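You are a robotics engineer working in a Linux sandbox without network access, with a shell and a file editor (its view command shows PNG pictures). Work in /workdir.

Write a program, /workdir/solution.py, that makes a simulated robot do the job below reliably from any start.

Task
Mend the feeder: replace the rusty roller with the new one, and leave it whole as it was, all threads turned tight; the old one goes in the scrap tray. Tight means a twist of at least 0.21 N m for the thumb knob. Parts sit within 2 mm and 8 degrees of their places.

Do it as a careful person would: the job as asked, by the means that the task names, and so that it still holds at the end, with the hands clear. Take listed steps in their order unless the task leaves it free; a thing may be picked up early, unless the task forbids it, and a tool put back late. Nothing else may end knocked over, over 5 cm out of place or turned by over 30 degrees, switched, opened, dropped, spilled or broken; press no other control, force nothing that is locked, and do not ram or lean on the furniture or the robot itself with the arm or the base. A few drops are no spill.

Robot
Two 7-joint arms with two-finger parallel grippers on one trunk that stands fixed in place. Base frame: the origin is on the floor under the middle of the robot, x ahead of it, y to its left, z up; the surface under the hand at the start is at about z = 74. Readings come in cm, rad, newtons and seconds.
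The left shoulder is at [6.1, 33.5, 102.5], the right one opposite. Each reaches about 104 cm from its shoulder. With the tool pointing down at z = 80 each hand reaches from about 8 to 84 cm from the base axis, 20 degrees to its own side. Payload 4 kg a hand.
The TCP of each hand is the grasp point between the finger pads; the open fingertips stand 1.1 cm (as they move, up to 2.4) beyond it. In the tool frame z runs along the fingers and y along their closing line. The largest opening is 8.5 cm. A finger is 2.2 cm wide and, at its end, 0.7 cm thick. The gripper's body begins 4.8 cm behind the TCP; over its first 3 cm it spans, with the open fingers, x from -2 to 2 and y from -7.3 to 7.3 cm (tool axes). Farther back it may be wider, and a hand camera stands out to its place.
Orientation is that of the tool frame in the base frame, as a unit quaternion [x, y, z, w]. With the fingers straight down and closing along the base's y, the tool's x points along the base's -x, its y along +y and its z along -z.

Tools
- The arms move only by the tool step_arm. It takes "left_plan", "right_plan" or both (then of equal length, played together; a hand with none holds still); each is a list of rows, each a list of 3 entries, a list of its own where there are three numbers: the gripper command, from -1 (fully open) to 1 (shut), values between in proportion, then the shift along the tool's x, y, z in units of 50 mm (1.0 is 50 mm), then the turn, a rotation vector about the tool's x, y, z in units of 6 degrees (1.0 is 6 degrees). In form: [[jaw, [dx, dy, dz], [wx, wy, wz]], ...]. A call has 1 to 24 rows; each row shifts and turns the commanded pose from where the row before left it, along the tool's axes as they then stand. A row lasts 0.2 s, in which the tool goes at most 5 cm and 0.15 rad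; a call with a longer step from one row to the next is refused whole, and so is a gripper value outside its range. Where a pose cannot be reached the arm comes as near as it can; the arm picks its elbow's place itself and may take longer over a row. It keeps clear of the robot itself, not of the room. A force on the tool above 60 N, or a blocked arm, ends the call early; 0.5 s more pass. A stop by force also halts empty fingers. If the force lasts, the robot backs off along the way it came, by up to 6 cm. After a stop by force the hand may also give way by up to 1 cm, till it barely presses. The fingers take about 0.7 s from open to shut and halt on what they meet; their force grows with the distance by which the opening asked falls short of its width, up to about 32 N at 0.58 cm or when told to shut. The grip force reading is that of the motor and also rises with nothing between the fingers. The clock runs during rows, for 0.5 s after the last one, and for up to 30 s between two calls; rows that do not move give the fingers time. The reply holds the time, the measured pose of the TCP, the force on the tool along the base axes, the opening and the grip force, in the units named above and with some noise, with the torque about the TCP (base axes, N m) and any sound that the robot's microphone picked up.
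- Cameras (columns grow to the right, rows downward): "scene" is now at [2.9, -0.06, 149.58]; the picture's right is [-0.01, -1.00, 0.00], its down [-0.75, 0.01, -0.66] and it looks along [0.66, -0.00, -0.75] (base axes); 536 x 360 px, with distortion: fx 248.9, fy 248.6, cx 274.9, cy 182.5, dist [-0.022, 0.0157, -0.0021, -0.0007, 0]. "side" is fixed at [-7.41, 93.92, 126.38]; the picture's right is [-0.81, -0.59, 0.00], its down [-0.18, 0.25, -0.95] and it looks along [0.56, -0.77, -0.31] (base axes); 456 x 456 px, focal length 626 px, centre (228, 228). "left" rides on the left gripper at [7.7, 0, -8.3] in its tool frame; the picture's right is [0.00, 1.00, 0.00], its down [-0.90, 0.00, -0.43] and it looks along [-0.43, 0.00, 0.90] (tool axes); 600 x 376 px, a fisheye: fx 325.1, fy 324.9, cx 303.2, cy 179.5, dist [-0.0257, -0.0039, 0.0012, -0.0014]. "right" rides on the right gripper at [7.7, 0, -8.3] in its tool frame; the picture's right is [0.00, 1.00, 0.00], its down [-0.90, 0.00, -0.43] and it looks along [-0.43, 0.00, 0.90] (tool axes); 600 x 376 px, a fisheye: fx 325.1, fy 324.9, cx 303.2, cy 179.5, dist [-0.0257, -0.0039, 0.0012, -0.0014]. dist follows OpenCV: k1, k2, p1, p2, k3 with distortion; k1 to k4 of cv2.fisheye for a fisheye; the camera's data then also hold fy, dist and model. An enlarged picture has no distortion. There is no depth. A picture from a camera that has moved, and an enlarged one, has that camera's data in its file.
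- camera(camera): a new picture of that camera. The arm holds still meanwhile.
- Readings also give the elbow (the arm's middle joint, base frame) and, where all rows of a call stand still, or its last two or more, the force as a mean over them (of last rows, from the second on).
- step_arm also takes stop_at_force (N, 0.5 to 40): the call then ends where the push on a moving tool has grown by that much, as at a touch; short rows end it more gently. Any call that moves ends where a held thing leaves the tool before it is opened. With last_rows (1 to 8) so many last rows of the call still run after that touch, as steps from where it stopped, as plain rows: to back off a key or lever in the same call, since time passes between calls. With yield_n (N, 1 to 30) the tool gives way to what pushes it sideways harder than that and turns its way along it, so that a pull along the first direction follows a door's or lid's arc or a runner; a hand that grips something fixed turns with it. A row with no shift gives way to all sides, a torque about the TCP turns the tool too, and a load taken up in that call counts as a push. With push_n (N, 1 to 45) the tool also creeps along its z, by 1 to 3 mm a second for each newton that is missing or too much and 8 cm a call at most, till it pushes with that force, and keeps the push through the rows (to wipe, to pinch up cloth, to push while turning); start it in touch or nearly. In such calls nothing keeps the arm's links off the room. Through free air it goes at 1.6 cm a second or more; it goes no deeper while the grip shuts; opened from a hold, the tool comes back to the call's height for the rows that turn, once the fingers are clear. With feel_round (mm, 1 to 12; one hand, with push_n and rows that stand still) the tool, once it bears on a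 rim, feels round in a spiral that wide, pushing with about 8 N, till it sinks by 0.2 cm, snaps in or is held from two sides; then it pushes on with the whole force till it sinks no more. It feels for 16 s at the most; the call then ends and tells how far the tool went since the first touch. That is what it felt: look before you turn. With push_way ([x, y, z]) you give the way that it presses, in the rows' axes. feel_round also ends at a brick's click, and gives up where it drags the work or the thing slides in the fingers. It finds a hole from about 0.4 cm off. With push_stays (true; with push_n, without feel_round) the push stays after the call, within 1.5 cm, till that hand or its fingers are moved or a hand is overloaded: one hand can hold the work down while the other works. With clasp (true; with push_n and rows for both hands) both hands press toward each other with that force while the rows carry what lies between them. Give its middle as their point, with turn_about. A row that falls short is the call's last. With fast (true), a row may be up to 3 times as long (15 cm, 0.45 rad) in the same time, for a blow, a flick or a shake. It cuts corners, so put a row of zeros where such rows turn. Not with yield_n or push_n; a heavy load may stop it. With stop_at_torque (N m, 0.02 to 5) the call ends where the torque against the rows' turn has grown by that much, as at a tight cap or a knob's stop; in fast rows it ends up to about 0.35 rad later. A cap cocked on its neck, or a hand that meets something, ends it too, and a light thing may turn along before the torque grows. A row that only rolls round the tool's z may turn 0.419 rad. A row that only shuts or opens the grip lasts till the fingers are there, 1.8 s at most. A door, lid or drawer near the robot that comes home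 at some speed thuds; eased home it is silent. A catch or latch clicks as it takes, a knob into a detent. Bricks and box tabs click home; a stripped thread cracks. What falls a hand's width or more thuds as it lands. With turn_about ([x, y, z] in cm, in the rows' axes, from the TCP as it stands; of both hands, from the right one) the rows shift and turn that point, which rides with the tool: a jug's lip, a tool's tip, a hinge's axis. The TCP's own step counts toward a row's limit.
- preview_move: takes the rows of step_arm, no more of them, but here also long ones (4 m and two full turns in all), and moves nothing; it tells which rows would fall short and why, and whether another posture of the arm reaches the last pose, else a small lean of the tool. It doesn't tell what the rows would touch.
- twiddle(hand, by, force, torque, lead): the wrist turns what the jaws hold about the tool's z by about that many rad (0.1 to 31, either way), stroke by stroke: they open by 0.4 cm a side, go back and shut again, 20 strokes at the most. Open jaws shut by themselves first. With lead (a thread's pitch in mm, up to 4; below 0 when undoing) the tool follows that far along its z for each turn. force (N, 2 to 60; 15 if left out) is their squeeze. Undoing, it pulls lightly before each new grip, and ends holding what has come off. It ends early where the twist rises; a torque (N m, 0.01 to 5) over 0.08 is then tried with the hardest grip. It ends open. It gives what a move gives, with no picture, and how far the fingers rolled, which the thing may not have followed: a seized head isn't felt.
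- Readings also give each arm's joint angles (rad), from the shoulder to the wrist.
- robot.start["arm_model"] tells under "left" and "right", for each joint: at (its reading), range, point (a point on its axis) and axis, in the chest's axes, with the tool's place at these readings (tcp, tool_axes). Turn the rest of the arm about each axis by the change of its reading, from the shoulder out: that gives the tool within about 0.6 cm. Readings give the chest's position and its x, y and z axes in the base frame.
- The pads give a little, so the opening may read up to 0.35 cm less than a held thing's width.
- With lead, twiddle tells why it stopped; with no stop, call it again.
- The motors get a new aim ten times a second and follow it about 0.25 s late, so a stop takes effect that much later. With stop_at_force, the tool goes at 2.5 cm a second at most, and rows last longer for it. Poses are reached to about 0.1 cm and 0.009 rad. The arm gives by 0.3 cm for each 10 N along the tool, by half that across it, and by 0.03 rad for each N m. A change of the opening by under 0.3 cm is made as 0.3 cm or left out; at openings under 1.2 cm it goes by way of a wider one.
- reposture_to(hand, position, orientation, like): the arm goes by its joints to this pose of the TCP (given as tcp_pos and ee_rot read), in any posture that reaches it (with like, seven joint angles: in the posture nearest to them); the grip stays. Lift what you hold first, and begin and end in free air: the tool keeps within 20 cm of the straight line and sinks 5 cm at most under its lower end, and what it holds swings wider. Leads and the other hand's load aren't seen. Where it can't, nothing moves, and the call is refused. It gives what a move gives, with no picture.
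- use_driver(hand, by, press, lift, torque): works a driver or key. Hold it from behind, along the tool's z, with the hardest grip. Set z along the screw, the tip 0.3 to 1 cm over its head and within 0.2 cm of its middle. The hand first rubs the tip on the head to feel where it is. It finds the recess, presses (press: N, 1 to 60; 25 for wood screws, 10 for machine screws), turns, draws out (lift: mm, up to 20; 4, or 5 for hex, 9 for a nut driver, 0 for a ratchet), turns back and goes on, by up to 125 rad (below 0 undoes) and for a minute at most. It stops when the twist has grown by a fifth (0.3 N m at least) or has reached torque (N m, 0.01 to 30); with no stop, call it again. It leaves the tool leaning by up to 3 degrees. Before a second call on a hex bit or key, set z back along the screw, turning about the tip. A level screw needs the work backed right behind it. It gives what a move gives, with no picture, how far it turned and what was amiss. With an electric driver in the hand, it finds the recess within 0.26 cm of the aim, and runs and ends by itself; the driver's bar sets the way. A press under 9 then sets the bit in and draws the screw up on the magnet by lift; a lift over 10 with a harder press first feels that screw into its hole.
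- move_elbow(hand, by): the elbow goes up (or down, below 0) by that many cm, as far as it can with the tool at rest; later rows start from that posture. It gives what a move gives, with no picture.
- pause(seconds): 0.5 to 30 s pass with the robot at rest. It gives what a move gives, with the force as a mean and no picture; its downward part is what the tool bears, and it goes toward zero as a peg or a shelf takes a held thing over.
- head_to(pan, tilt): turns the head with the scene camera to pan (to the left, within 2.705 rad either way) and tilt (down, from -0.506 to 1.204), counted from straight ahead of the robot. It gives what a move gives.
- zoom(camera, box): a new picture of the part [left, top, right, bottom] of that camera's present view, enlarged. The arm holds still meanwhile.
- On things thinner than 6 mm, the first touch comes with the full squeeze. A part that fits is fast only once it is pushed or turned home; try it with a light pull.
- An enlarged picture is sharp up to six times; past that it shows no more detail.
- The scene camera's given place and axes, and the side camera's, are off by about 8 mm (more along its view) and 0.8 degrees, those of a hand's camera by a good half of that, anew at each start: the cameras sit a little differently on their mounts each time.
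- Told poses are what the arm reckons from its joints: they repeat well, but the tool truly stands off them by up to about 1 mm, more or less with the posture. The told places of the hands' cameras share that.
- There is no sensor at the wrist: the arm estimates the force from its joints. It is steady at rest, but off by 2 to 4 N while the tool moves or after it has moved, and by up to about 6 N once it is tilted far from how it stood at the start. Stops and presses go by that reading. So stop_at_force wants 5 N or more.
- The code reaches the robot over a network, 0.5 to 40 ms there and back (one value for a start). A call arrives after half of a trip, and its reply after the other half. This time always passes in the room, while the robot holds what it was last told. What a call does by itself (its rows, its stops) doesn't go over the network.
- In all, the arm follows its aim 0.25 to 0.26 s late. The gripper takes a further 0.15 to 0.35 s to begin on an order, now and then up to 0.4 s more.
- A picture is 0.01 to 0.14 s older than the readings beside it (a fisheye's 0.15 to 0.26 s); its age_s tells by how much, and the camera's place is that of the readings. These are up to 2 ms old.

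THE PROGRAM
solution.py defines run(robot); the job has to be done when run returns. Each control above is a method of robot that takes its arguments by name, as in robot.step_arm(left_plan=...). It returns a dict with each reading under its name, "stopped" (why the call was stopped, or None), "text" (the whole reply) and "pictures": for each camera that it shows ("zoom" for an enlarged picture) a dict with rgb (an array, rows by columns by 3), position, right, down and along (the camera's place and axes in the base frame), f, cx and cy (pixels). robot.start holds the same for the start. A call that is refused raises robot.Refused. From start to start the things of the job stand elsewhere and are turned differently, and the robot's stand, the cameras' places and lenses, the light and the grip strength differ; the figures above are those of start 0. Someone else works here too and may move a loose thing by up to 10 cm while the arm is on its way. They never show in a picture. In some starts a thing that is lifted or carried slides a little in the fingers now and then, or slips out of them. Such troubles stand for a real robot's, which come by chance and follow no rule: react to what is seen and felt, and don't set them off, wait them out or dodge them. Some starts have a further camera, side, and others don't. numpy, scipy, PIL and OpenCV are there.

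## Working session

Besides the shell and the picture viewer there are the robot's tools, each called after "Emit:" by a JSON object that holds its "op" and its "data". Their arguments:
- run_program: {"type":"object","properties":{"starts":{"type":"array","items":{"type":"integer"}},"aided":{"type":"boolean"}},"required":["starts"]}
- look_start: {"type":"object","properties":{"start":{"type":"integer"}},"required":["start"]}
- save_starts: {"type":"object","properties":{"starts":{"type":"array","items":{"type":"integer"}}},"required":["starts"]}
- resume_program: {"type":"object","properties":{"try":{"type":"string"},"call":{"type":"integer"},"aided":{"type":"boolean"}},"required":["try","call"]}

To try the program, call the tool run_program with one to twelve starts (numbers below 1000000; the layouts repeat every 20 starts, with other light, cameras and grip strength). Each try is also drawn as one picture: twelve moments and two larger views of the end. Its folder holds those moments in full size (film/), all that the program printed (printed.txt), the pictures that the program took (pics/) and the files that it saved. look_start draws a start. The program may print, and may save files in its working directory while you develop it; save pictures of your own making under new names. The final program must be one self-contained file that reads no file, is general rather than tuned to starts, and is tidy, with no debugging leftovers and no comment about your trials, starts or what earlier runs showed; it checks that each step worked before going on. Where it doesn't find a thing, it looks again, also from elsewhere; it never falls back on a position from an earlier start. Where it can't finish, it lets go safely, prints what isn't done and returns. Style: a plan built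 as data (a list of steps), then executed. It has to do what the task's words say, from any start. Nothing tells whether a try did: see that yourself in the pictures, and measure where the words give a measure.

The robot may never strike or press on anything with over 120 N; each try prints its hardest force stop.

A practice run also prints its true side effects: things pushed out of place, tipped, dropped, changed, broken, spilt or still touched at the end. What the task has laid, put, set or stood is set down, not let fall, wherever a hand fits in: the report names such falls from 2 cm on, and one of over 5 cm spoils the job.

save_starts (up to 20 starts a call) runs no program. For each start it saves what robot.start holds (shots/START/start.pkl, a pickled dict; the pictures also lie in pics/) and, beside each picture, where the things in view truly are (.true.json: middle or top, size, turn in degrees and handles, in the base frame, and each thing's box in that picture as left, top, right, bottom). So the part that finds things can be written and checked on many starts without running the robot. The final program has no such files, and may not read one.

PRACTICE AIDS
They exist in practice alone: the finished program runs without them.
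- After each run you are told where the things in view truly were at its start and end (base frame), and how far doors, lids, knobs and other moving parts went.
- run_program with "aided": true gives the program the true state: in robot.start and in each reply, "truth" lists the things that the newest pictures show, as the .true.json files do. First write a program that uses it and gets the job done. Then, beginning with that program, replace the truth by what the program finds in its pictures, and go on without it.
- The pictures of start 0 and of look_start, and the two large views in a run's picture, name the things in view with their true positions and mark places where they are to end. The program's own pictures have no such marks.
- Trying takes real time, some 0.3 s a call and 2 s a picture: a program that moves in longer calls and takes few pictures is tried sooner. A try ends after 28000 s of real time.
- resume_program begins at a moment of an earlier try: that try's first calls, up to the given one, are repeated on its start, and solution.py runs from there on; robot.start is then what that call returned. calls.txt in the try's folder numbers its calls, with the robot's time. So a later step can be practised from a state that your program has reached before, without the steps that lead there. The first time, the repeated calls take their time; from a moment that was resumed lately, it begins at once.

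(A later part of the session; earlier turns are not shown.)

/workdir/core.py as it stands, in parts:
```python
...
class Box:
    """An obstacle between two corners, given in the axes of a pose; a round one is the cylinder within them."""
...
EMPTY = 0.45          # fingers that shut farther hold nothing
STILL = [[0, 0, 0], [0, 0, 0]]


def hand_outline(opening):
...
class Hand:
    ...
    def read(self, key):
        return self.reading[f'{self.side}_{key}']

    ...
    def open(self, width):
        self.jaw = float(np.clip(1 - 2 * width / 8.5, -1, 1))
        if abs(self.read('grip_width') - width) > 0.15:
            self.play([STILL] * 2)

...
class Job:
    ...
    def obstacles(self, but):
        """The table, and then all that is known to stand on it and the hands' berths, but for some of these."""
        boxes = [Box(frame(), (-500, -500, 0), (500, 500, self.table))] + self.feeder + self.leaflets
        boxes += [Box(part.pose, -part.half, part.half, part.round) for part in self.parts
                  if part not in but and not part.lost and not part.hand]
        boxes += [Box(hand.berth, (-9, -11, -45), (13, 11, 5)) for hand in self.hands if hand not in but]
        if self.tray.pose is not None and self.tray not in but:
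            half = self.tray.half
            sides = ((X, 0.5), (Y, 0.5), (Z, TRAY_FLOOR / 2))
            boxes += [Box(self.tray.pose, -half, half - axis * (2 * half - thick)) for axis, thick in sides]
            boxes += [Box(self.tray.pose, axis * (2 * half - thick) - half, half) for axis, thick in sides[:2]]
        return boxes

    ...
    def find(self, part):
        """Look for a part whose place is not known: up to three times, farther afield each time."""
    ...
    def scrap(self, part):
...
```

```bash
cd /workdir && sed -n 900,1431p core.py
```

```text
    def spots(self, view, part):
        """Where a view suggests that the part lies, on the table or on the feeder; the likeliest first."""
        def on_table(grid):
            return np.min([box.gap(grid) for box in self.feeder[:2] + self.leaflets], 0) > 0.3

        def on_feeder(grid):
            return np.minimum(*(box.gap(grid - 3 * Z) for box in self.feeder[:2])) < 1

        spots = find_spots(view, part, self.table + part.half[2], on_table)
        if part is not self.tray and part.pose is not None:
            spots += find_spots(view, part, self.bar.home[2, 3] - 1.8, on_feeder)
        return [pose for _, pose in sorted(spots, key=lambda spot: -spot[0])]

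    def overviews(self, part):
        """Views to search in: the scene camera's, then the hands' from where the part was and from all over."""
        scene = self.scene()
        if part.scene and part.scene.rgb.shape == scene.rgb.shape:
            yield scene.changes_since(part.scene)
        part.scene = part.scene or scene
        yield scene
        places = [np.array([x, y, self.table]) for x in (65, 40) for y in (-30, -5, 20)]
        if part.pose is not None:
            places.insert(0, part.pose[:3, 3])
        for place in places:
            hand = self.look(place, 30)
            if hand:
                yield hand.picture()

    def suggest(self, part, view, place):
        """The few different poses of the part that best explain a close view of a place."""
        shape, fits = part.shape, []
        if place[2] < self.table + 2:
            fits += shape.fits(view, [frame(place, rot(yaw * Z)) for yaw in part.headings()], 4, LEVEL)
        if part is not self.tray:
            fallen = [frame(place + height * Z, axes) for height in (0, 2) for axes in part.tumbles()]
            fits += shape.fits(view, fallen, 4, TUMBLED, tries=16)
        poses = []
        for pose, _ in sorted(fits, key=lambda fit: -shape.likeness(view, *fit)):
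            if len(poses) < 5 and not any(part.resembles(pose, other, 0.3) for other in poses):
                turns = [spun(pose, angle) for angle in (part.headings() if part.round else [0])]
                poses.append(shape.measure(view, turns, 0.3, NEARLY_LEVEL, tries=6)[0])
        return poses

    def judge(self, part, views, pose):
        """How well a pose of the part agrees with two of the views, and the pose as the better one shows it."""
        verdicts = []
        for view in views:
            fit = part.shape.measure(view, [pose], 0.3, CLOSE)
            verdicts.append((part.shape.likeness(view, *fit) - ramp(norm(fit[0] - pose), 0.3, 1.3), view, fit[0]))
        (first, view, pose), (second, _, _) = sorted(verdicts, key=lambda verdict: -verdict[0])[:2]
        sunk, support = self.table - part.underside(pose), self.gaps(pose[None], part.shape.points, part).min()
        return (first + 2 * second) / 3 - 0.4 * ramp(sunk, 0.2, 0.6) - 0.15 * ramp(support, 0.25, 0.6), view, pose

    def recognise(self, part, place):
        """Look closely at a place from two or three sides, and tell whether the part was found there."""
        views, poses = [], []
        for roll in itertools.islice(self.rolls, 5):
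            hand = self.look(place, 16 + 1.5 * part.half[0], roll=roll)
            if not hand:
                continue
            views.append(hand.zoom(place, part.half[0] + 4))
            poses += self.suggest(part, views[-1], place)
            if len(views) > 1:
                score, view, pose = max((self.judge(part, views, pose) for pose in poses), key=lambda j: j[0])
                if score > GOOD_FIT + 0.05 * (3 - len(views)):
                    self.note(part, view, pose)
                    return True
                if len(views) > 2:
                    break
        return False

    def note(self, part, view, pose):
        """Take a fit as the part's pose. Nothing lies lower than the table; what it alone bears lies square on it."""
        gaps = self.gaps(pose[None], part.shape.points, part)
        free = gaps[0].min() < 0.3 < gaps[1:].min()
        askew = wrap(4 * tilt(pose)) / 4
        if free and abs(askew) < 0.2:
            pose = frame(pose[:3, 3], rot(askew * outward(heading(pose[:3, 2]) - np.pi / 2)) @ pose[:3, :3])
        sunk = max(self.table - part.underside(pose), -0.3 * free)
        if part.pose is not None:
            pose = min(part.alike(pose), key=lambda alike: norm(difference(alike, part.pose)[1]))
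        part.pose, part.lost = frame(view.along_sight(pose[:3, 3], pose[:3, 3] + sunk * Z), pose[:3, :3]), False

    def find(self, part):
        """Look for a part whose place is not known: up to three times, farther afield each time."""
        if not part.lost:
            return
        for count in (2, 3, None):
            tried = []
            for overview in itertools.islice(self.overviews(part), count):
                for place in (spot[:3, 3] for spot in self.spots(overview, part)):
                    if all(norm(place - other) > 1.5 for other in tried):
                        tried.append(place)
                        if self.recognise(part, place):
                            return
        raise Missing(f'the {part.name} was not found')

    def check(self, hand, part, good=GOOD_FIT):
        """Measure a part that should be in front of the hand's camera."""
        view = hand.zoom(part.pose[:3, 3], part.half[0] + 2)
        resting = abs(wrap(4 * tilt(part.pose))) < 0.1 and part.underside(part.pose) < self.table + 0.25
        guesses = [spun(part.pose, angle) for angle in ((0, -0.1, 0.1) if part.turns else (0,))]
        pose, quality = part.shape.measure(view, guesses, 1.2, LEVEL if resting else NEARLY_LEVEL)
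        if quality < good:
            part.lost = True
            raise Trouble(f'the {part.name} is not where it was')
        self.note(part, view, pose)

    def check_grip(self, part):
        """Measure how the part lies between the fingers; it may have slid."""
        hand = part.hand
        tool = hand.pose
        view = hand.zoom((tool @ part.grip)[:3, 3], part.half[0] + 1.2)
        rolls = [0] if part.held_square() else np.arange(-3, 4) * 0.3
        slack = (0.4, 0.1, 0.4, 0.02 + np.ptp(rolls) / 8, 0.15, 0.15 if part.round else 0.02)
        pose, quality = part.shape.measure(view, [tool @ part.grip], 0.6, slack, tool[:3, :3])
        if quality < GOOD_FIT + 0.1:
            guesses = [tool @ frame(part.grip[:3, 3] + sunk * Z, rot(swing * Y) @ part.grip[:3, :3] @ rot(roll * X))
                       for sunk in (0, 0.4, 0.8) for swing in np.arange(-0.6, 0.7, 0.1) for roll in rolls]
            other = part.shape.measure(view, guesses, 1.2, slack, tool[:3, :3], tries=5)
            pose, quality = max((pose, quality), other, key=lambda fit: fit[1])
        if quality > GOOD_FIT - 0.1:
            part.grip = part.face_up(inverse(tool) @ pose)

    # ---- picking up and setting down

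    def spare_places(self, part, tilts=(0, 0.55, 1.1, 1.5, 1.85, 2.3, 2.75)):
        """Poses on bare table, near the feeder and within the reach of both hands.

        From a tilted one the part falls level, or it stays on its side and can be taken anew.
        """
        grid = plane(*WORK_AREA, self.table)
        room = self.room.copy()
        for other in self.parts + [self.tray]:
            if other is not part and other.pose is not None and not other.hand:
                room = np.minimum(room, norm(grid - other.pose[:3, 3], axis=-1) - other.half[0])
        stretch = [norm(grid - hand.shoulder + WRIST * Z, axis=-1) for hand in self.hands]
        cost = (norm(grid - self.bar.home[:3, 3], axis=-1) + 4 * (part.half[0] + 7 - room).clip(0)
                + 3 * (stretch[0] - 58).clip(0) + 3 * (42 - stretch[0]).clip(0)
                + (3 if part is self.rusty else 0.5) * (stretch[1] - 62).clip(0))
        place = grid[np.unravel_index(cost.argmin(), cost.shape)]
        poses = np.array([frame(place, rot(angle * outward(way)) @ rot(yaw * Z))
                          for angle in tilts for way in angles(24 if angle else 1) for yaw in angles(12)])
        poses[:, 2, 3] += self.table - part.underside(poses)
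        return poses

    def best_place(self, hand, part, grip, places):
        """The easiest and most level of the places for a part held like this, and the effort that it takes."""
        places = np.array(places)
        effort = self.effort(hand, places @ inverse(grip), part.opening(grip), part)
        effort += np.interp(tilt(places), (0, 0.5, 1.1, 1.5, 1.9, 2.3), (0, 4, 6, 16, 17, 40))
        return places[effort.argmin()], effort.min()

    def best_grip(self, part, places, hands):
        """The hand and grip with which the part is best taken to one of the places, if there is one."""
        (grips, costs), best = part.grips(), (np.inf, None, None)
        overhang = -min(box.gap(carry(raised(part.pose, 1), part.shape.points)).min() for box in self.feeder[:2])
        for hand in hands if overhang < 0.1 else []:
            taking = costs + self.effort(hand, part.pose @ inverse(grips), part.opening(grips), part)
            for i in np.argsort(taking)[:200]:
                if taking[i] < best[0]:
                    placing = self.best_place(hand, part, part.face_up(grips[i]), places)[1]
                    best = min(best, (taking[i] + placing + 2 * hand.parked, hand, grips[i]), key=lambda way: way[0])
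        return best[1:]

    def drag(self, part):
        """Pull a part that cannot be gripped toward the open, with shut fingers pressed on it."""
        points, ways = carry(part.pose, part.shape.points), outward(angles(24) + heading(part.pose[:3, 0]))
        room = sum(self.gaps(np.array([frame(step * way + 0.4 * Z) for way in ways]), points, part)[1:]
                   .min(0).clip(-1, 1.5) for step in (0.5, 1, 1.5, 2, 3, 4))
        shift = frame(3.5 * ways[room.argmax()])
        tips = [part.pose[:3, 3] + x * part.pose[:3, 0] for x in ((0,) if part.round else (0, -2, 2, -4, 4))]
        tips = [(*tip[:2], points[norm((points - tip)[:, :2], axis=1) < 1.4, 2].max()) for tip in tips]
        poses = np.array([frame(tip, hand_axes(yaw, lean)) @ frame(-FINGERTIP * Z) for tip in tips
                          for yaw in angles(12) for lean in (0 * Z, *0.3 * outward(angles(6)))])
        part.misses = 0
        efforts = np.array([self.effort(hand, poses, 0, part) + self.effort(hand, shift @ poses, 0, part).clip(0, 9)
                            for hand in self.hands])
        if not np.isfinite(efforts.min()):
            return
        hand, goal = self.hands[efforts.min(1).argmin()], poses[efforts.min(0).argmin()]
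        self.travel(hand, raised(goal, 3))
        hand.open(0)
        if hand.move(raised(goal, -1.5), pace=0.25, stop_at_force=5):
            hand.move(shift @ hand.pose, pace=0.3, push_n=7)
        hand.move(raised(hand.pose, 3), pace=0.6)

    def reach_round(self, hand, part, grip):
        """Bring the open fingers round the part, after a last look at it, and tell whether they got there."""
        self.travel(hand, backed(part.pose @ inverse(grip), HOVER))
        hand.open(part.opening(grip))
        self.check(hand, part)
        goal = part.pose @ inverse(grip)
        met = hand.move(backed(goal, HOVER - 1), goal, pace=0.4, stop_at_force=8)
        return not met or hand.pose[2, 3] < goal[2, 3] + 0.25

    def lift(self, part):
        hand = part.hand
        hand.move(raised(hand.pose, part.entry), pace=0.4)
        hand.move(raised(hand.pose, HOVER - part.entry), pace=1.0, rest=3)
        self.check_grip(part)

    def pick_up(self, part, places, hands):
        hand, grip = self.best_grip(part, places, hands)
        if hand is None:
            hand, grip = self.best_grip(part, self.spare_places(part), self.hands)
        if hand is None:
            self.drag(part)
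            part.lost = True
            raise Trouble(f'the {part.name} could not be gripped as it lay')
        if self.reach_round(hand, part, grip):
            hand.open(0)
            width = hand.read('grip_width')
            if abs(width + 2 * PLAY - part.opening(grip)) < 0.4 or (width > EMPTY and abs(grip[1, 2]) > 0.1):
                hand.hold(part)
                return self.lift(part)
        part.lost, part.misses = True, part.misses + 1
        raise Trouble(f'the fingers have missed the {part.name}')

    def bring(self, part, places, hands):
        """Hold the part over the best of the places and return that; if need be, take it anew from the table."""
        for _ in range(4):
            if not part.hand:
                self.find(part)
                self.pick_up(part, places, hands)
            hand = part.hand
            place, effort = self.best_place(hand, part, part.grip, places)
            if hand in hands and np.isfinite(effort) and part.held_square():
                self.travel(hand, raised(place @ inverse(part.grip), HOVER))
                self.check_grip(part)
                return place
            self.put_on_table(part)
        raise Trouble(f'the {part.name} cannot be brought to its place')

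    def release(self, part):
        hand = part.hand
        hand.let_go()
        hand.loosen()
        hand.move(backed(hand.pose, HOVER), pace=1.0, rest=3)

    def set_down(self, part, place):
        """Lower the part till it stands on its place, and let go."""
        hand = part.hand
        goal = place @ inverse(part.grip)
        hand.move(raised(goal, 3.0), pace=1.0)
        if not hand.move(raised(goal, 0.3), pace=0.4, stop_at_force=8):
            hand.move(raised(goal, -0.3), pace=0.08, stop_at_force=5)
        if hand.pose[2, 3] > goal[2, 3] + 0.4:
            self.room[norm(plane(*WORK_AREA, place[2, 3]) - place[:3, 3], axis=-1) < 4] = 0
            raise Trouble(f'something is in the way of the {part.name}')
        self.release(part)

    def put_on_table(self, part):
        hand = part.hand
        place, effort = self.best_place(hand, part, part.grip, self.spare_places(part))
        if not np.isfinite(effort):
            raise Trouble(f'the {part.name} cannot be set down as it is held')
        self.travel(hand, raised(place @ inverse(part.grip), HOVER))
        self.check_grip(part)
        self.set_down(part, place)
        part.lost = True

    def thread_on(self, part, seat):
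        """Lower the part over its pins or shaft till it sits, and let go; if it catches, lift it and aim anew."""
        hand = part.hand
        for attempt in range(4):
            goal = seat @ inverse(part.grip)
            hand.move(raised(goal, part.entry + 0.4), pace=0.5)
            hand.settle(raised(goal, part.entry + 0.1))
            options = {'yield_n': 2} if attempt % 2 else {}
            hand.move(raised(goal, -0.25), pace=0.12, stop_at_force=8 + 3 * attempt, **options)
            if hand.pose[2, 3] < goal[2, 3] + 0.25:
                return self.release(part)
            hand.move(raised(hand.pose, part.entry + 0.5), pace=0.4, rest=3)
            self.check_grip(part)
        self.put_on_table(part)
        raise Trouble(f'the {part.name} does not go on')

    # ---- the steps of the plan

    def view_bar(self, hand, guess):
        """Views of the mounted bar from near and far and from two sides, and its fit in each."""
        views, poses = [], []
        for distance, roll in ((24, 0.6), (17, 0.6), (17, 2.2), (23, 2.2)):
            if not self.look(guess[:3, 3], distance, [hand], roll):
                continue
            view = hand.zoom(guess[:3, 3], 8 if views else 10)
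            turns = np.arange(-0.15, 0.16, 0.05)
            pose, _ = self.bar.shape.measure(view, [spun(guess, turn) for turn in turns], 4, (1, 1, 1, 0.03, 0.03, 0.1))
            ends = [view.map('red', carry(end, plane(np.arange(4, 5.7, 0.2), np.arange(-1, 1.1, 0.2), 1.8))).mean()
                    for end in self.bar.alike(pose)]
            pose, quality = BAR_BESIDE_KNOB.refine(view, self.bar.alike(pose)[np.argmax(ends)], NEARLY_LEVEL,
                                                   np.eye(3), (0.15, 0.08, 0.05, 0.05))
            if quality > GOOD_FIT and max(ends) > 0.4:
                views.append(view)
                poses.append(pose)
                guess = frame((*pose[:2, 3], guess[2, 3]), rot(heading(pose[:3, 0]) * Z))
            elif not views:
                break
        return views, poses, guess

    def place_feeder(self, mounted):
        self.table = mounted[2, 3] - BAR_HEIGHT
        self.feeder = [Box(spun(mounted @ frame((x, y, 0)), turn), (-length, -(width or length), -BAR_HEIGHT),
                           (length, width or length, top), not width) for x, y, turn, length, width, top in FEEDER]
        for part in self.parts:
            part.home = mounted @ frame(part.seat)
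        for part in (self.knob, self.bar, self.rusty):
            part.pose, part.lost = part.home, False

    def feel_knob(self, hand):
        """How much higher than believed the knob's top is, by a touch with shut fingers."""
        top = frame(self.knob.home[:3, 3] + (self.knob.half[2] + FINGERTIP) * Z, hand_axes(yaw_and_lean(hand.pose)[0]))
        self.travel(hand, raised(top, 4))
        hand.open(0)
        hand.move(raised(top, 1.5), pace=1.0)
        touched = hand.move(raised(top, -1.5), pace=0.08, stop_at_force=5)
        error = hand.pose[2, 3] - top[2, 3]
        hand.move(raised(top, 4), pace=1.0)
        if not touched:
            raise Trouble('the knob was not felt')
        return error + 0.03

    def find_feeder(self, hand):
        """Views of the bar on the feeder, its fits in them, and roughly its pose."""
        for overview in self.overviews(self.bar):
            for _, spot in find_spots(overview, self.bar, self.table + BAR_HEIGHT, lambda grid: True):
                views, poses, mounted = self.view_bar(hand, spot)
                if len(views) >= 3:
                    return views, poses, mounted
        raise Missing('the feeder was not found')

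    def survey(self):
        """Find the feeder, calibrate the cameras on its bar, and see where the table is bare."""
        right, left = self.hands
        for hand in self.hands:
            hand.open(8.5)
        scene = self.scene()
        self.leaflets = find_leaflets(scene, self.table)
        views, poses, mounted = self.find_feeder(right)
        self.place_feeder(calibrate(BAR_BESIDE_KNOB, views, poses, mounted, 1.0)[1])
        felt = raised(self.bar.home, self.feel_knob(right))
        right.mount, mounted = calibrate(BAR_BESIDE_KNOB, views, poses, felt, 1e-3)
        self.place_feeder(mounted)

        views, poses, _ = self.view_bar(left, mounted)
        if len(views) >= 3:
            left.mount = calibrate(BAR_BESIDE_KNOB, views, poses, mounted, 1e-3)[0]

        seen = self.bar.shape.slide(scene, [mounted], 4)[0]
        self.scene_mount[:3] += (mounted[:3, 3] - seen[:3, 3]) @ scene.pose[:3, :3]
        scene = self.scene()
        self.leaflets = find_leaflets(scene, self.table)
        bare = np.uint8(scene.map('wood', plane(*WORK_AREA, self.table)) > 0.5)
        bare = cv2.morphologyEx(bare, cv2.MORPH_CLOSE, np.ones((4, 4)), borderValue=0)
        self.room = cv2.distanceTransform(bare, cv2.DIST_L2, 5) * 0.25

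    def grip_on_stud(self):
        """Bring a hand round the knob with its axis on the stud's, and return it."""
        knob, hand = self.knob, self.hands[0]
        place = (*knob.home[:2, 3], knob.pose[2, 3] - 0.48 + FINGERTIP)
        goals = np.array([frame(place, hand_axes(yaw)) for yaw in angles(24)])
        goal = goals[self.effort(hand, goals, knob.width + 2 * PLAY, knob).argmin()]
        self.travel(hand, raised(goal, HOVER))
        hand.open(knob.width + 2 * PLAY)
        self.check(hand, knob)
        if not self.on_stud():
            raise Trouble('the knob is not on its stud')
        if hand.move(goal, pace=0.4, stop_at_force=8) and hand.pose[2, 3] > goal[2, 3] + 0.25:
            raise Trouble('the fingers met something on their way to the knob')
        hand.settle(goal)
        return hand

    def on_stud(self):
        shift = self.knob.pose[:3, 3] - self.knob.home[:3, 3]
        return not self.knob.hand and norm(shift[:2]) < 0.4 and shift[2] < THREAD + 0.5 and tilt(self.knob.pose) < 0.25

    def unscrew(self, knob):
        self.find(knob)
        if self.undone or not self.on_stud():
            return
        hand = self.grip_on_stud()
        start = hand.pose
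        for _ in range(6):
            self.undone = 'come off' in hand.twiddle(-1, 0.6)
            knob.pose = raised(knob.pose, hand.pose[2, 3] - start[2, 3])
            start = hand.pose
            if self.undone:
                hand.hold(knob)
                hand.play([STILL])
                return self.lift(knob)
        raise Trouble('the knob does not come off')

    def put_aside(self, part):
        self.find(part)
        place = self.bring(part, self.spare_places(part, tilts=[0]), self.hands)
        hand = part.hand
        self.set_down(part, place)
        self.check(hand, part)

    def note_shaft(self, roller):
        """The old roller's square hole shows how the shaft is turned."""
        hand = self.look(roller.home[:3, 3], 15, self.hands[:1])
        view = hand.zoom(roller.home[:3, 3], 3.5)
        pose, quality = roller.shape.measure(view, [spun(roller.home, a) for a in roller.headings()], 0.5, LEVEL)
        if quality < GOOD_FIT or norm(pose[:3, 3] - roller.home[:3, 3]) > 0.3:
            raise Trouble('the rusty roller is not seen on its shaft')
        roller.pose = self.new.home = frame(roller.home[:3, 3], rot(heading(pose[:3, 0]) * Z))

    def in_tray(self, part):
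        inside = abs(carry(inverse(self.tray.pose), part.pose[:3, 3])) < self.tray.half - (1.5, 1.5, 0)
        return not part.hand and inside.all()

    def scrap(self, part):
        self.find(self.tray)
        self.find(part)
        floor = self.tray.pose[:3, 3] * [1, 1, 0] + (self.table + TRAY_FLOOR + part.half[2]) * Z
        places = [frame(floor, rot(yaw * Z)) for yaw in angles(24)]
        if self.in_tray(part) and self.best_grip(part, self.spare_places(part), self.hands)[0] is None:
            return
        place = self.bring(part, places, self.hands)
        hand = part.hand
        self.check(hand, self.tray, good=0.3)
        place[:2, 3] = self.tray.pose[:2, 3]
        self.set_down(part, place)
        self.check(hand, part, good=0.35)

    def mount(self, part):
        seat = raised(part.home, THREAD) if part is self.knob else part.home
        self.find(part)
        if not (self.on_stud() if part is self.knob else part.is_at(seat)):
            seat = self.bring(part, [seat] if part is self.bar else part.alike(seat), self.hands[:1])
            hand = part.hand
            self.thread_on(part, seat)
            self.check(hand, part)
            if not (self.on_stud() if part is self.knob else part.is_at(seat, 0.2)):
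                raise Trouble(f'the {part.name} is not on its seat')

    def finger_tight(self, hand):
        """Turn the knob on with the hardest grip, till the fingers slip, and return the twist that it took."""
        tool = hand.pose
        hand.open(self.knob.width + 2 * PLAY)
        hand.move(spun(tool, hand.sign * (hand.roll(tool) - 1.2)))
        idle = hand.twists(6, 6 * DEGREE).mean()
        hand.open(0)
        twist = np.sort(hand.twists(12, 11 * DEGREE))[-4:].mean() - idle
        hand.open(self.knob.width + 2 * PLAY)
        return twist

    def tighten(self, knob):
        self.mount(knob)
        hand = self.grip_on_stud()
        hand.open(0)
        hand.play([STILL] * 4, push_n=4)
        for _ in range(7):
            if hand.twiddle(1, 0.3) and self.finger_tight(hand) > TIGHT:
                break
        else:
            raise Trouble('the knob does not come tight')
        knob.pose = knob.home
        hand.move(raised(hand.pose, HOVER), pace=1.0, rest=3)
        self.check(hand, knob)
        if not knob.is_at(knob.home, 0.3):
            raise Trouble('the knob has not come down on the bar')

    def withdraw(self):
        for hand in self.hands:
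            if not hand.parked:
                self.park(hand)

    # ---- when a step goes wrong

    def back_off(self):
        """Lift any hand that is down among the things."""
        for hand in self.hands:
            if hand.parked:
                continue
            if not hand.part:
                hand.loosen()
            if self.gaps(hand.pose[None], hand.outline(), *self.hands).min() < 3:
                hand.move(backed(hand.pose, 3.5), pace=0.6)

    def give_up(self):
        for part in self.parts:
            if part.hand:
                self.put_on_table(part)
        self.withdraw()


Step = namedtuple('Step', 'text action part')

PLAN = [
    Step('find the feeder', Job.survey, None),
    Step('find the scrap tray', Job.find, 'tray'),
    Step('unscrew the knob', Job.unscrew, 'knob'),
    Step('put the knob aside', Job.put_aside, 'knob'),
    Step('put the bar aside', Job.put_aside, 'bar'),
    Step('see how the shaft is turned', Job.note_shaft, 'rusty'),
    Step('put the rusty roller in the scrap tray', Job.scrap, 'rusty'),
    Step('put the new roller on the shaft', Job.mount, 'new'),
    Step('put the bar back', Job.mount, 'bar'),
    Step('put the knob back and turn it tight', Job.tighten, 'knob'),
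    Step('take the hands away', Job.withdraw, None),
]
TRIES = 10


def attempt(job, action, *arguments, tries=TRIES):
    """Carry out an action, starting it over after each trouble; tell whether it got done."""
    for number in range(tries):
        try:
            if number:
                job.back_off()
            action(job, *arguments)
            return True
        except (Trouble, job.robot.Refused) as trouble:
            print(f'  {trouble}')
            if isinstance(trouble, Missing):
                break
    return False


def run(robot):
    job = Job(robot)
    for number, step in enumerate(PLAN):
        print(step.text)
        if not attempt(job, step.action, *([getattr(job, step.part)] if step.part else [])):
            attempt(job, Job.back_off, tries=1)
            attempt(job, Job.give_up, tries=3)
            print('Not done: ' + '; '.join(left.text for left in PLAN[number:]))
            return
    print('The feeder is mended.')
```

```bash
cd /workdir && cp core.py dev/core_v4.py && python3 - <<'E'
s=open('core.py').read()
old="""        boxes += [Box(hand.berth, (-9, -11, -45), (13, 11, 5)) for hand in self.hands if hand not in but]
"""
new="""        boxes += [Box(hand.berth, *corners) for hand in self.hands if hand not in but for corners in HAND_BOXES]
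"""
assert old in s
s=s.replace(old,new)
old="""STILL = [[0, 0, 0], [0, 0, 0]]
"""
new="""STILL = [[0, 0, 0], [0, 0, 0]]
HAND_BOXES = ((-4, -8, -5), (4, 8, 4.5)), ((-9, -11, -45), (13, 11, -4))  # round the fingers and the body
"""
assert old in s
s=s.replace(old,new)
old="""    def scrap(self, part):
        self.find(self.tray)
        self.find(part)
"""
new="""    def scrap(self, part):
        self.tray.lost |= part.lost
        self.find(self.tray)
        self.find(part)
"""
assert old in s
s=s.replace(old,new)
open('core.py','w').write(s)
E
awk 'length>120' core.py | head; python3 -m pyflakes core.py 2>&1 | head; cat build.sh; cat sm.sh; cat debug.py | head -80
```

```text
python3.13: No module named pyflakes
#!/bin/sh
cd /workdir; cat core.py debug.py $@ > solution.py; python3 -m py_compile solution.py
#!/bin/sh
# sm.sh run_number : troubles of every start in a run
for d in runs/$1_start*; do echo "== $d: $(grep '^##### \(Not done\|The feeder\)' $d/log.txt | cut -c7-70)"; awk '/^[0-9]+ /{n=$1} /^#####   |^##### twist|^##### FORCED|^REFUSED/{print "  " n ":" substr($0,6)}' $d/log.txt | cut -c1-${2:-130}; done


# ======== practice hooks ========
import time as _time, pickle as _pickle, builtins as _bi, sys as _sys
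_log = open('log.txt', 'w'); np.set_printoptions(suppress=True)
_T = {'truth': {}, 'n': 0, 'clock': 0, 'elbow': 0, 't0': _time.time()}
_NAMES = {'knob': 'thumb knob', 'bar': 'keeper bar'}
def dbg(*a):
    _log.write(' '.join(str(x) for x in a) + '\n'); _log.flush()
def print(*a):
    if str(a[0]).startswith(('Not', 'The', 'elbow')): _bi.print('%4d %5.0fs' % (_T['n'], _T['clock']), *a)
    dbg('#####', *a)
def _p(T):
    return '%s yaw %.1f tilt %.1f' % (T[:3, 3].round(2), np.degrees(heading(T[:3, 0])), np.degrees(tilt(T)))
class _Robot:
    def __init__(s, r): s.r, s.start, s.Refused = r, r.start, r.Refused
    def __getattr__(s, name):
        def f(**kw):
            try: out = getattr(s.r, name)(**kw)
            except s.r.Refused as e:
                dbg('REFUSED', name, e); raise
            _T['n'] += 1; _T['clock'] = out.get('clock', _T['clock'])
            for t in out.get('truth', []):
                if 'centre' in t: _T['truth'][t['name']] = (t, _T['n'])
            side = kw.get('hand') or ('left' if 'left_plan' in kw else 'right' if 'right_plan' in kw else None)
            if side:
                T = frame(out[side + '_tcp_pos'], Rotation.from_quat(out[side + '_ee_rot']).as_matrix()); y, l = yaw_and_lean(T)
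                _T['elbow'] = min(_T['elbow'], out['right_elbow'][1])
                extra = [x for x in out['text'].split('\n') if not x.startswith(('clock', 'left_', 'right_', 'chest', 'head pan', 'stopped', 'hardest', 'stops so', 'left joints', 'right joints'))]
                dbg(_T['n'], '%.0fs' % out['clock'], name[:7], side[0], len(kw.get(side + '_plan', [])), {k: v for k, v in kw.items() if k not in ('hand', 'left_plan', 'right_plan')} or '',
                    T[:3, 3], 'yaw %.1f' % np.degrees(y), np.degrees(l[:2]).round(1), 'F', out[side + '_ft_force'], 'w', out[side + '_grip_width'], 'g', out[side + '_gripper_force'], 'tq', out[side + '_ft_torque'][2], 'j7 %.1f' % out[side + '_joint angles'][6], 'el %.0f' % out[side + '_elbow'][1], (out['stopped'] or '')[:90], extra or '')
            else:
                dbg(_T['n'], name, kw.get('camera'))
            return out
        return f
_measure = Shape.measure
def _draw(self, view, pose, q, who):
    im = np.clip(view.rgb[..., ::-1] * (130.0 / view.wood[2]), 0, 255).astype(np.uint8).copy()
    m = self.match(view, pose, 0.04)
    if m:
        for u, w, d in zip(view.pixels(carry(pose, m.points)), m.weights, m.misses(pose)):
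            cv2.circle(im, tuple(int(c) for c in np.round(u * 16)), 18, (0, 255, 0) if w > 0.5 and abs(d) < 0.03 else (255, 0, 255), -1, cv2.LINE_AA, 4)
    cv2.putText(im, '%d %s q %.2f' % (_T['n'], who, q), (5, 50), 0, 0.9, (0, 255, 255), 2)
    cv2.imwrite('%s_%03d.jpg' % ('rec' if who == 'rec' else 'fit', _T['n']), im)
def _m(self, view, guesses, *a, **k):
    pose, q = _measure(self, view, guesses, *a, **k)
    if not _T.get('quiet'):
        dbg('     fit', self.tint, len(guesses), 'q %.2f' % q, _p(pose)); _draw(self, view, pose, q, _sys._getframe(1).f_code.co_name)
    return pose, q
Shape.measure = _m
def _truth(part, pose):
    t = _T['truth'].get(_NAMES.get(part.name, part.name))
    if t and t[1] == _T['n']:
        t = t[0]; per = 360 / (part.turns or 360)
        dbg('     ERR', part.name, (pose[:3, 3] - t['centre']).round(2), 'yaw %.1f' % ((np.degrees(heading(pose[:3, 0])) - t['yaw'] + per / 2) % per - per / 2), 'true', t['centre'], t['yaw'], 'tilt', t['tilt'])
def _wrap(name, after):
    f = getattr(Job, name)
    def g(self, *a, **k):
        out = f(self, *a, **k); after(self, out, *a); return out
    setattr(Job, name, g)
_wrap('check', lambda j, o, h, p, *a: _truth(p, p.pose))
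_wrap('find', lambda j, o, p: _truth(p, p.pose) if not p.hand else 0)
def _grip(j, o, p):
    dbg('     grip', p.grip[:3, 3].round(2), 'axis', np.degrees(p.grip[:2, 2]).round(1), 'yaw %.1f' % np.degrees(heading(p.grip[:3, 0]))); _truth(p, p.hand.pose @ p.grip)
_wrap('check_grip', _grip)
_wrap('place_feeder', lambda j, o, m: dbg('     feeder', _p(m), 'mount', j.hands[0].mount.round(3)))
_wrap('spots', lambda j, o, v, p: dbg('     spots', p.name, [s[:3, 3].round(1) for s in o]))
_wrap('finger_tight', lambda j, o, h: print('twist %.2f' % o))
_judge = Job.judge
def _j(self, part, views, pose):
    o = _judge(self, part, views, pose); _T.setdefault('jud', []).append(o); return o
Job.judge = _j
_suggest = Job.suggest
def _s(self, part, view, place):
    t0 = _time.time(); _T['quiet'] = 1; o = _suggest(self, part, view, place); _T['quiet'] = 0
    t = _T['truth'].get(_NAMES.get(part.name, part.name)); t = t[0] if t else None
    _T.setdefault('rec', []).append(dict(n=_T['n'], part=part.name, place=place, wood=view.wood, cam=view.pose, truth=t, home=self.bar.home, call=_T.get('call', 0)))
    dbg('     suggest %.1fs' % (_time.time() - t0)); _T['quiet'] = 1
    return o
Job.suggest = _s
```

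```bash
cd /workdir && sed -n 80,200p debug.py && cat drops.py && ./build.sh drops.py
```

```text
Job.suggest = _s
def _rec(j, o, p, place):
    _T['quiet'] = 0; _T['call'] = _T.get('call', 0) + 1
    t = _T['truth'].get(_NAMES.get(p.name, p.name)); jud = _T.pop('jud', None)
    if jud:
        sc, v, pose = max(jud, key=lambda x: x[0]); _draw(p.shape, v, pose, sc, 'rec')
        dbg('     REC', p.name, o, 's %.2f' % sc, _p(pose), '| true', t and (t[0]['centre'], t[0]['yaw'], t[0]['tilt'], t[1]))
_wrap('recognise', _rec)
_wrap('drag', lambda j, o, p: dbg('#####   DRAG', p.name))
_wrap('best_grip', lambda j, o, p, pl, h: dbg('     best_grip', len(pl), o[0] and (o[0].side, o[1][:3, 3].round(2), o[1][:3, 2].round(2))))
_leaf = find_leaflets
def find_leaflets(view, table):
    out = _leaf(view, table); dbg('     leaflets', [(_p(inverse(b.into)), b.low[0].round(1), b.high[0].round(1)) for b in out]); return out
_run = run
def run(robot):
    try: _run(_Robot(robot))
    finally:
        _pickle.dump(_T.get('rec'), open('rec.pkl', 'wb'))
        print('elbow min', _T['elbow'], 'real %.0f s' % (_time.time() - _T['t0']))


# ======== practice only: open the fingers in mid-carry, to exercise the recovery ========
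attempt.__kwdefaults__['tries'] = 25
_D = {'rng': None, 'left': None, 'count': {}}
DROP_P, DROP_MAX, WILD = 0.85, 3, 0.35
KNOB_MAX = 0
_hold, _play = Hand.hold, Hand.play
def _h(self, part):
    _hold(self, part)
    if _D['rng'] is None: _D['rng'] = np.random.default_rng(int(self.robot.start['left_tcp_pos'][0] * 1000 + self.robot.start['pictures']['scene']['position'][0] * 1e5) + 7)
    key = (part.name, _T.get('step'))
    _D['left'] = None
    if _D['count'].get(key, 0) < (DROP_MAX if part.name != 'knob' else KNOB_MAX) and _D['rng'].random() < DROP_P:
        _D['left'], _D['key'] = int(_D['rng'].integers(9, 24)), key
Hand.hold = _h
def _pl(self, steps, **options):
    if self.part is None or _D['left'] is None or options: return _play(self, steps, **options)
    if _D['left'] >= len(steps):
        _D['left'] -= len(steps); return _play(self, steps, **options)
    k, _D['left'] = _D['left'], None
    _D['count'][_D['key']] = _D['count'].get(_D['key'], 0) + 1
    rng, jaw = _D['rng'], 1 - (self.part.width + 1.6) / 4.25
    rows = [[1.0, *s] for s in steps[:k]]
    wild = rng.random() < WILD
    if wild:
        if rows: self.reading = self.robot.step_arm(**{self.side + '_plan': rows})
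        up = list(self.pose[2, :3] * 0.15); w = outward(rng.uniform(0, 6.3)) * rng.uniform(0.5, 1.3)
        rows = [[1.0, up, list(w)]] * 5 + [[jaw, *STILL]] * 4 + [[jaw, [0, 0, 0], list(-w)]] * 5
    else:
        rows += [[jaw, *s] for s in (list(steps[k:k + 3]) + [STILL] * 3)[:4]]
    for first in range(0, len(rows), 24): self.reading = self.robot.step_arm(**{self.side + '_plan': rows[first:first + 24]})
    dbg('##### FORCED DROP', self.part.name, 'wild' if wild else '', self.pose[:3, 3])
    return _play(self, [STILL] * 2)
Hand.play = _pl
_attempt = attempt
def attempt(job, action, *a, **k):
    _T['step'] = action.__name__
    return _attempt(job, action, *a, **k)
```

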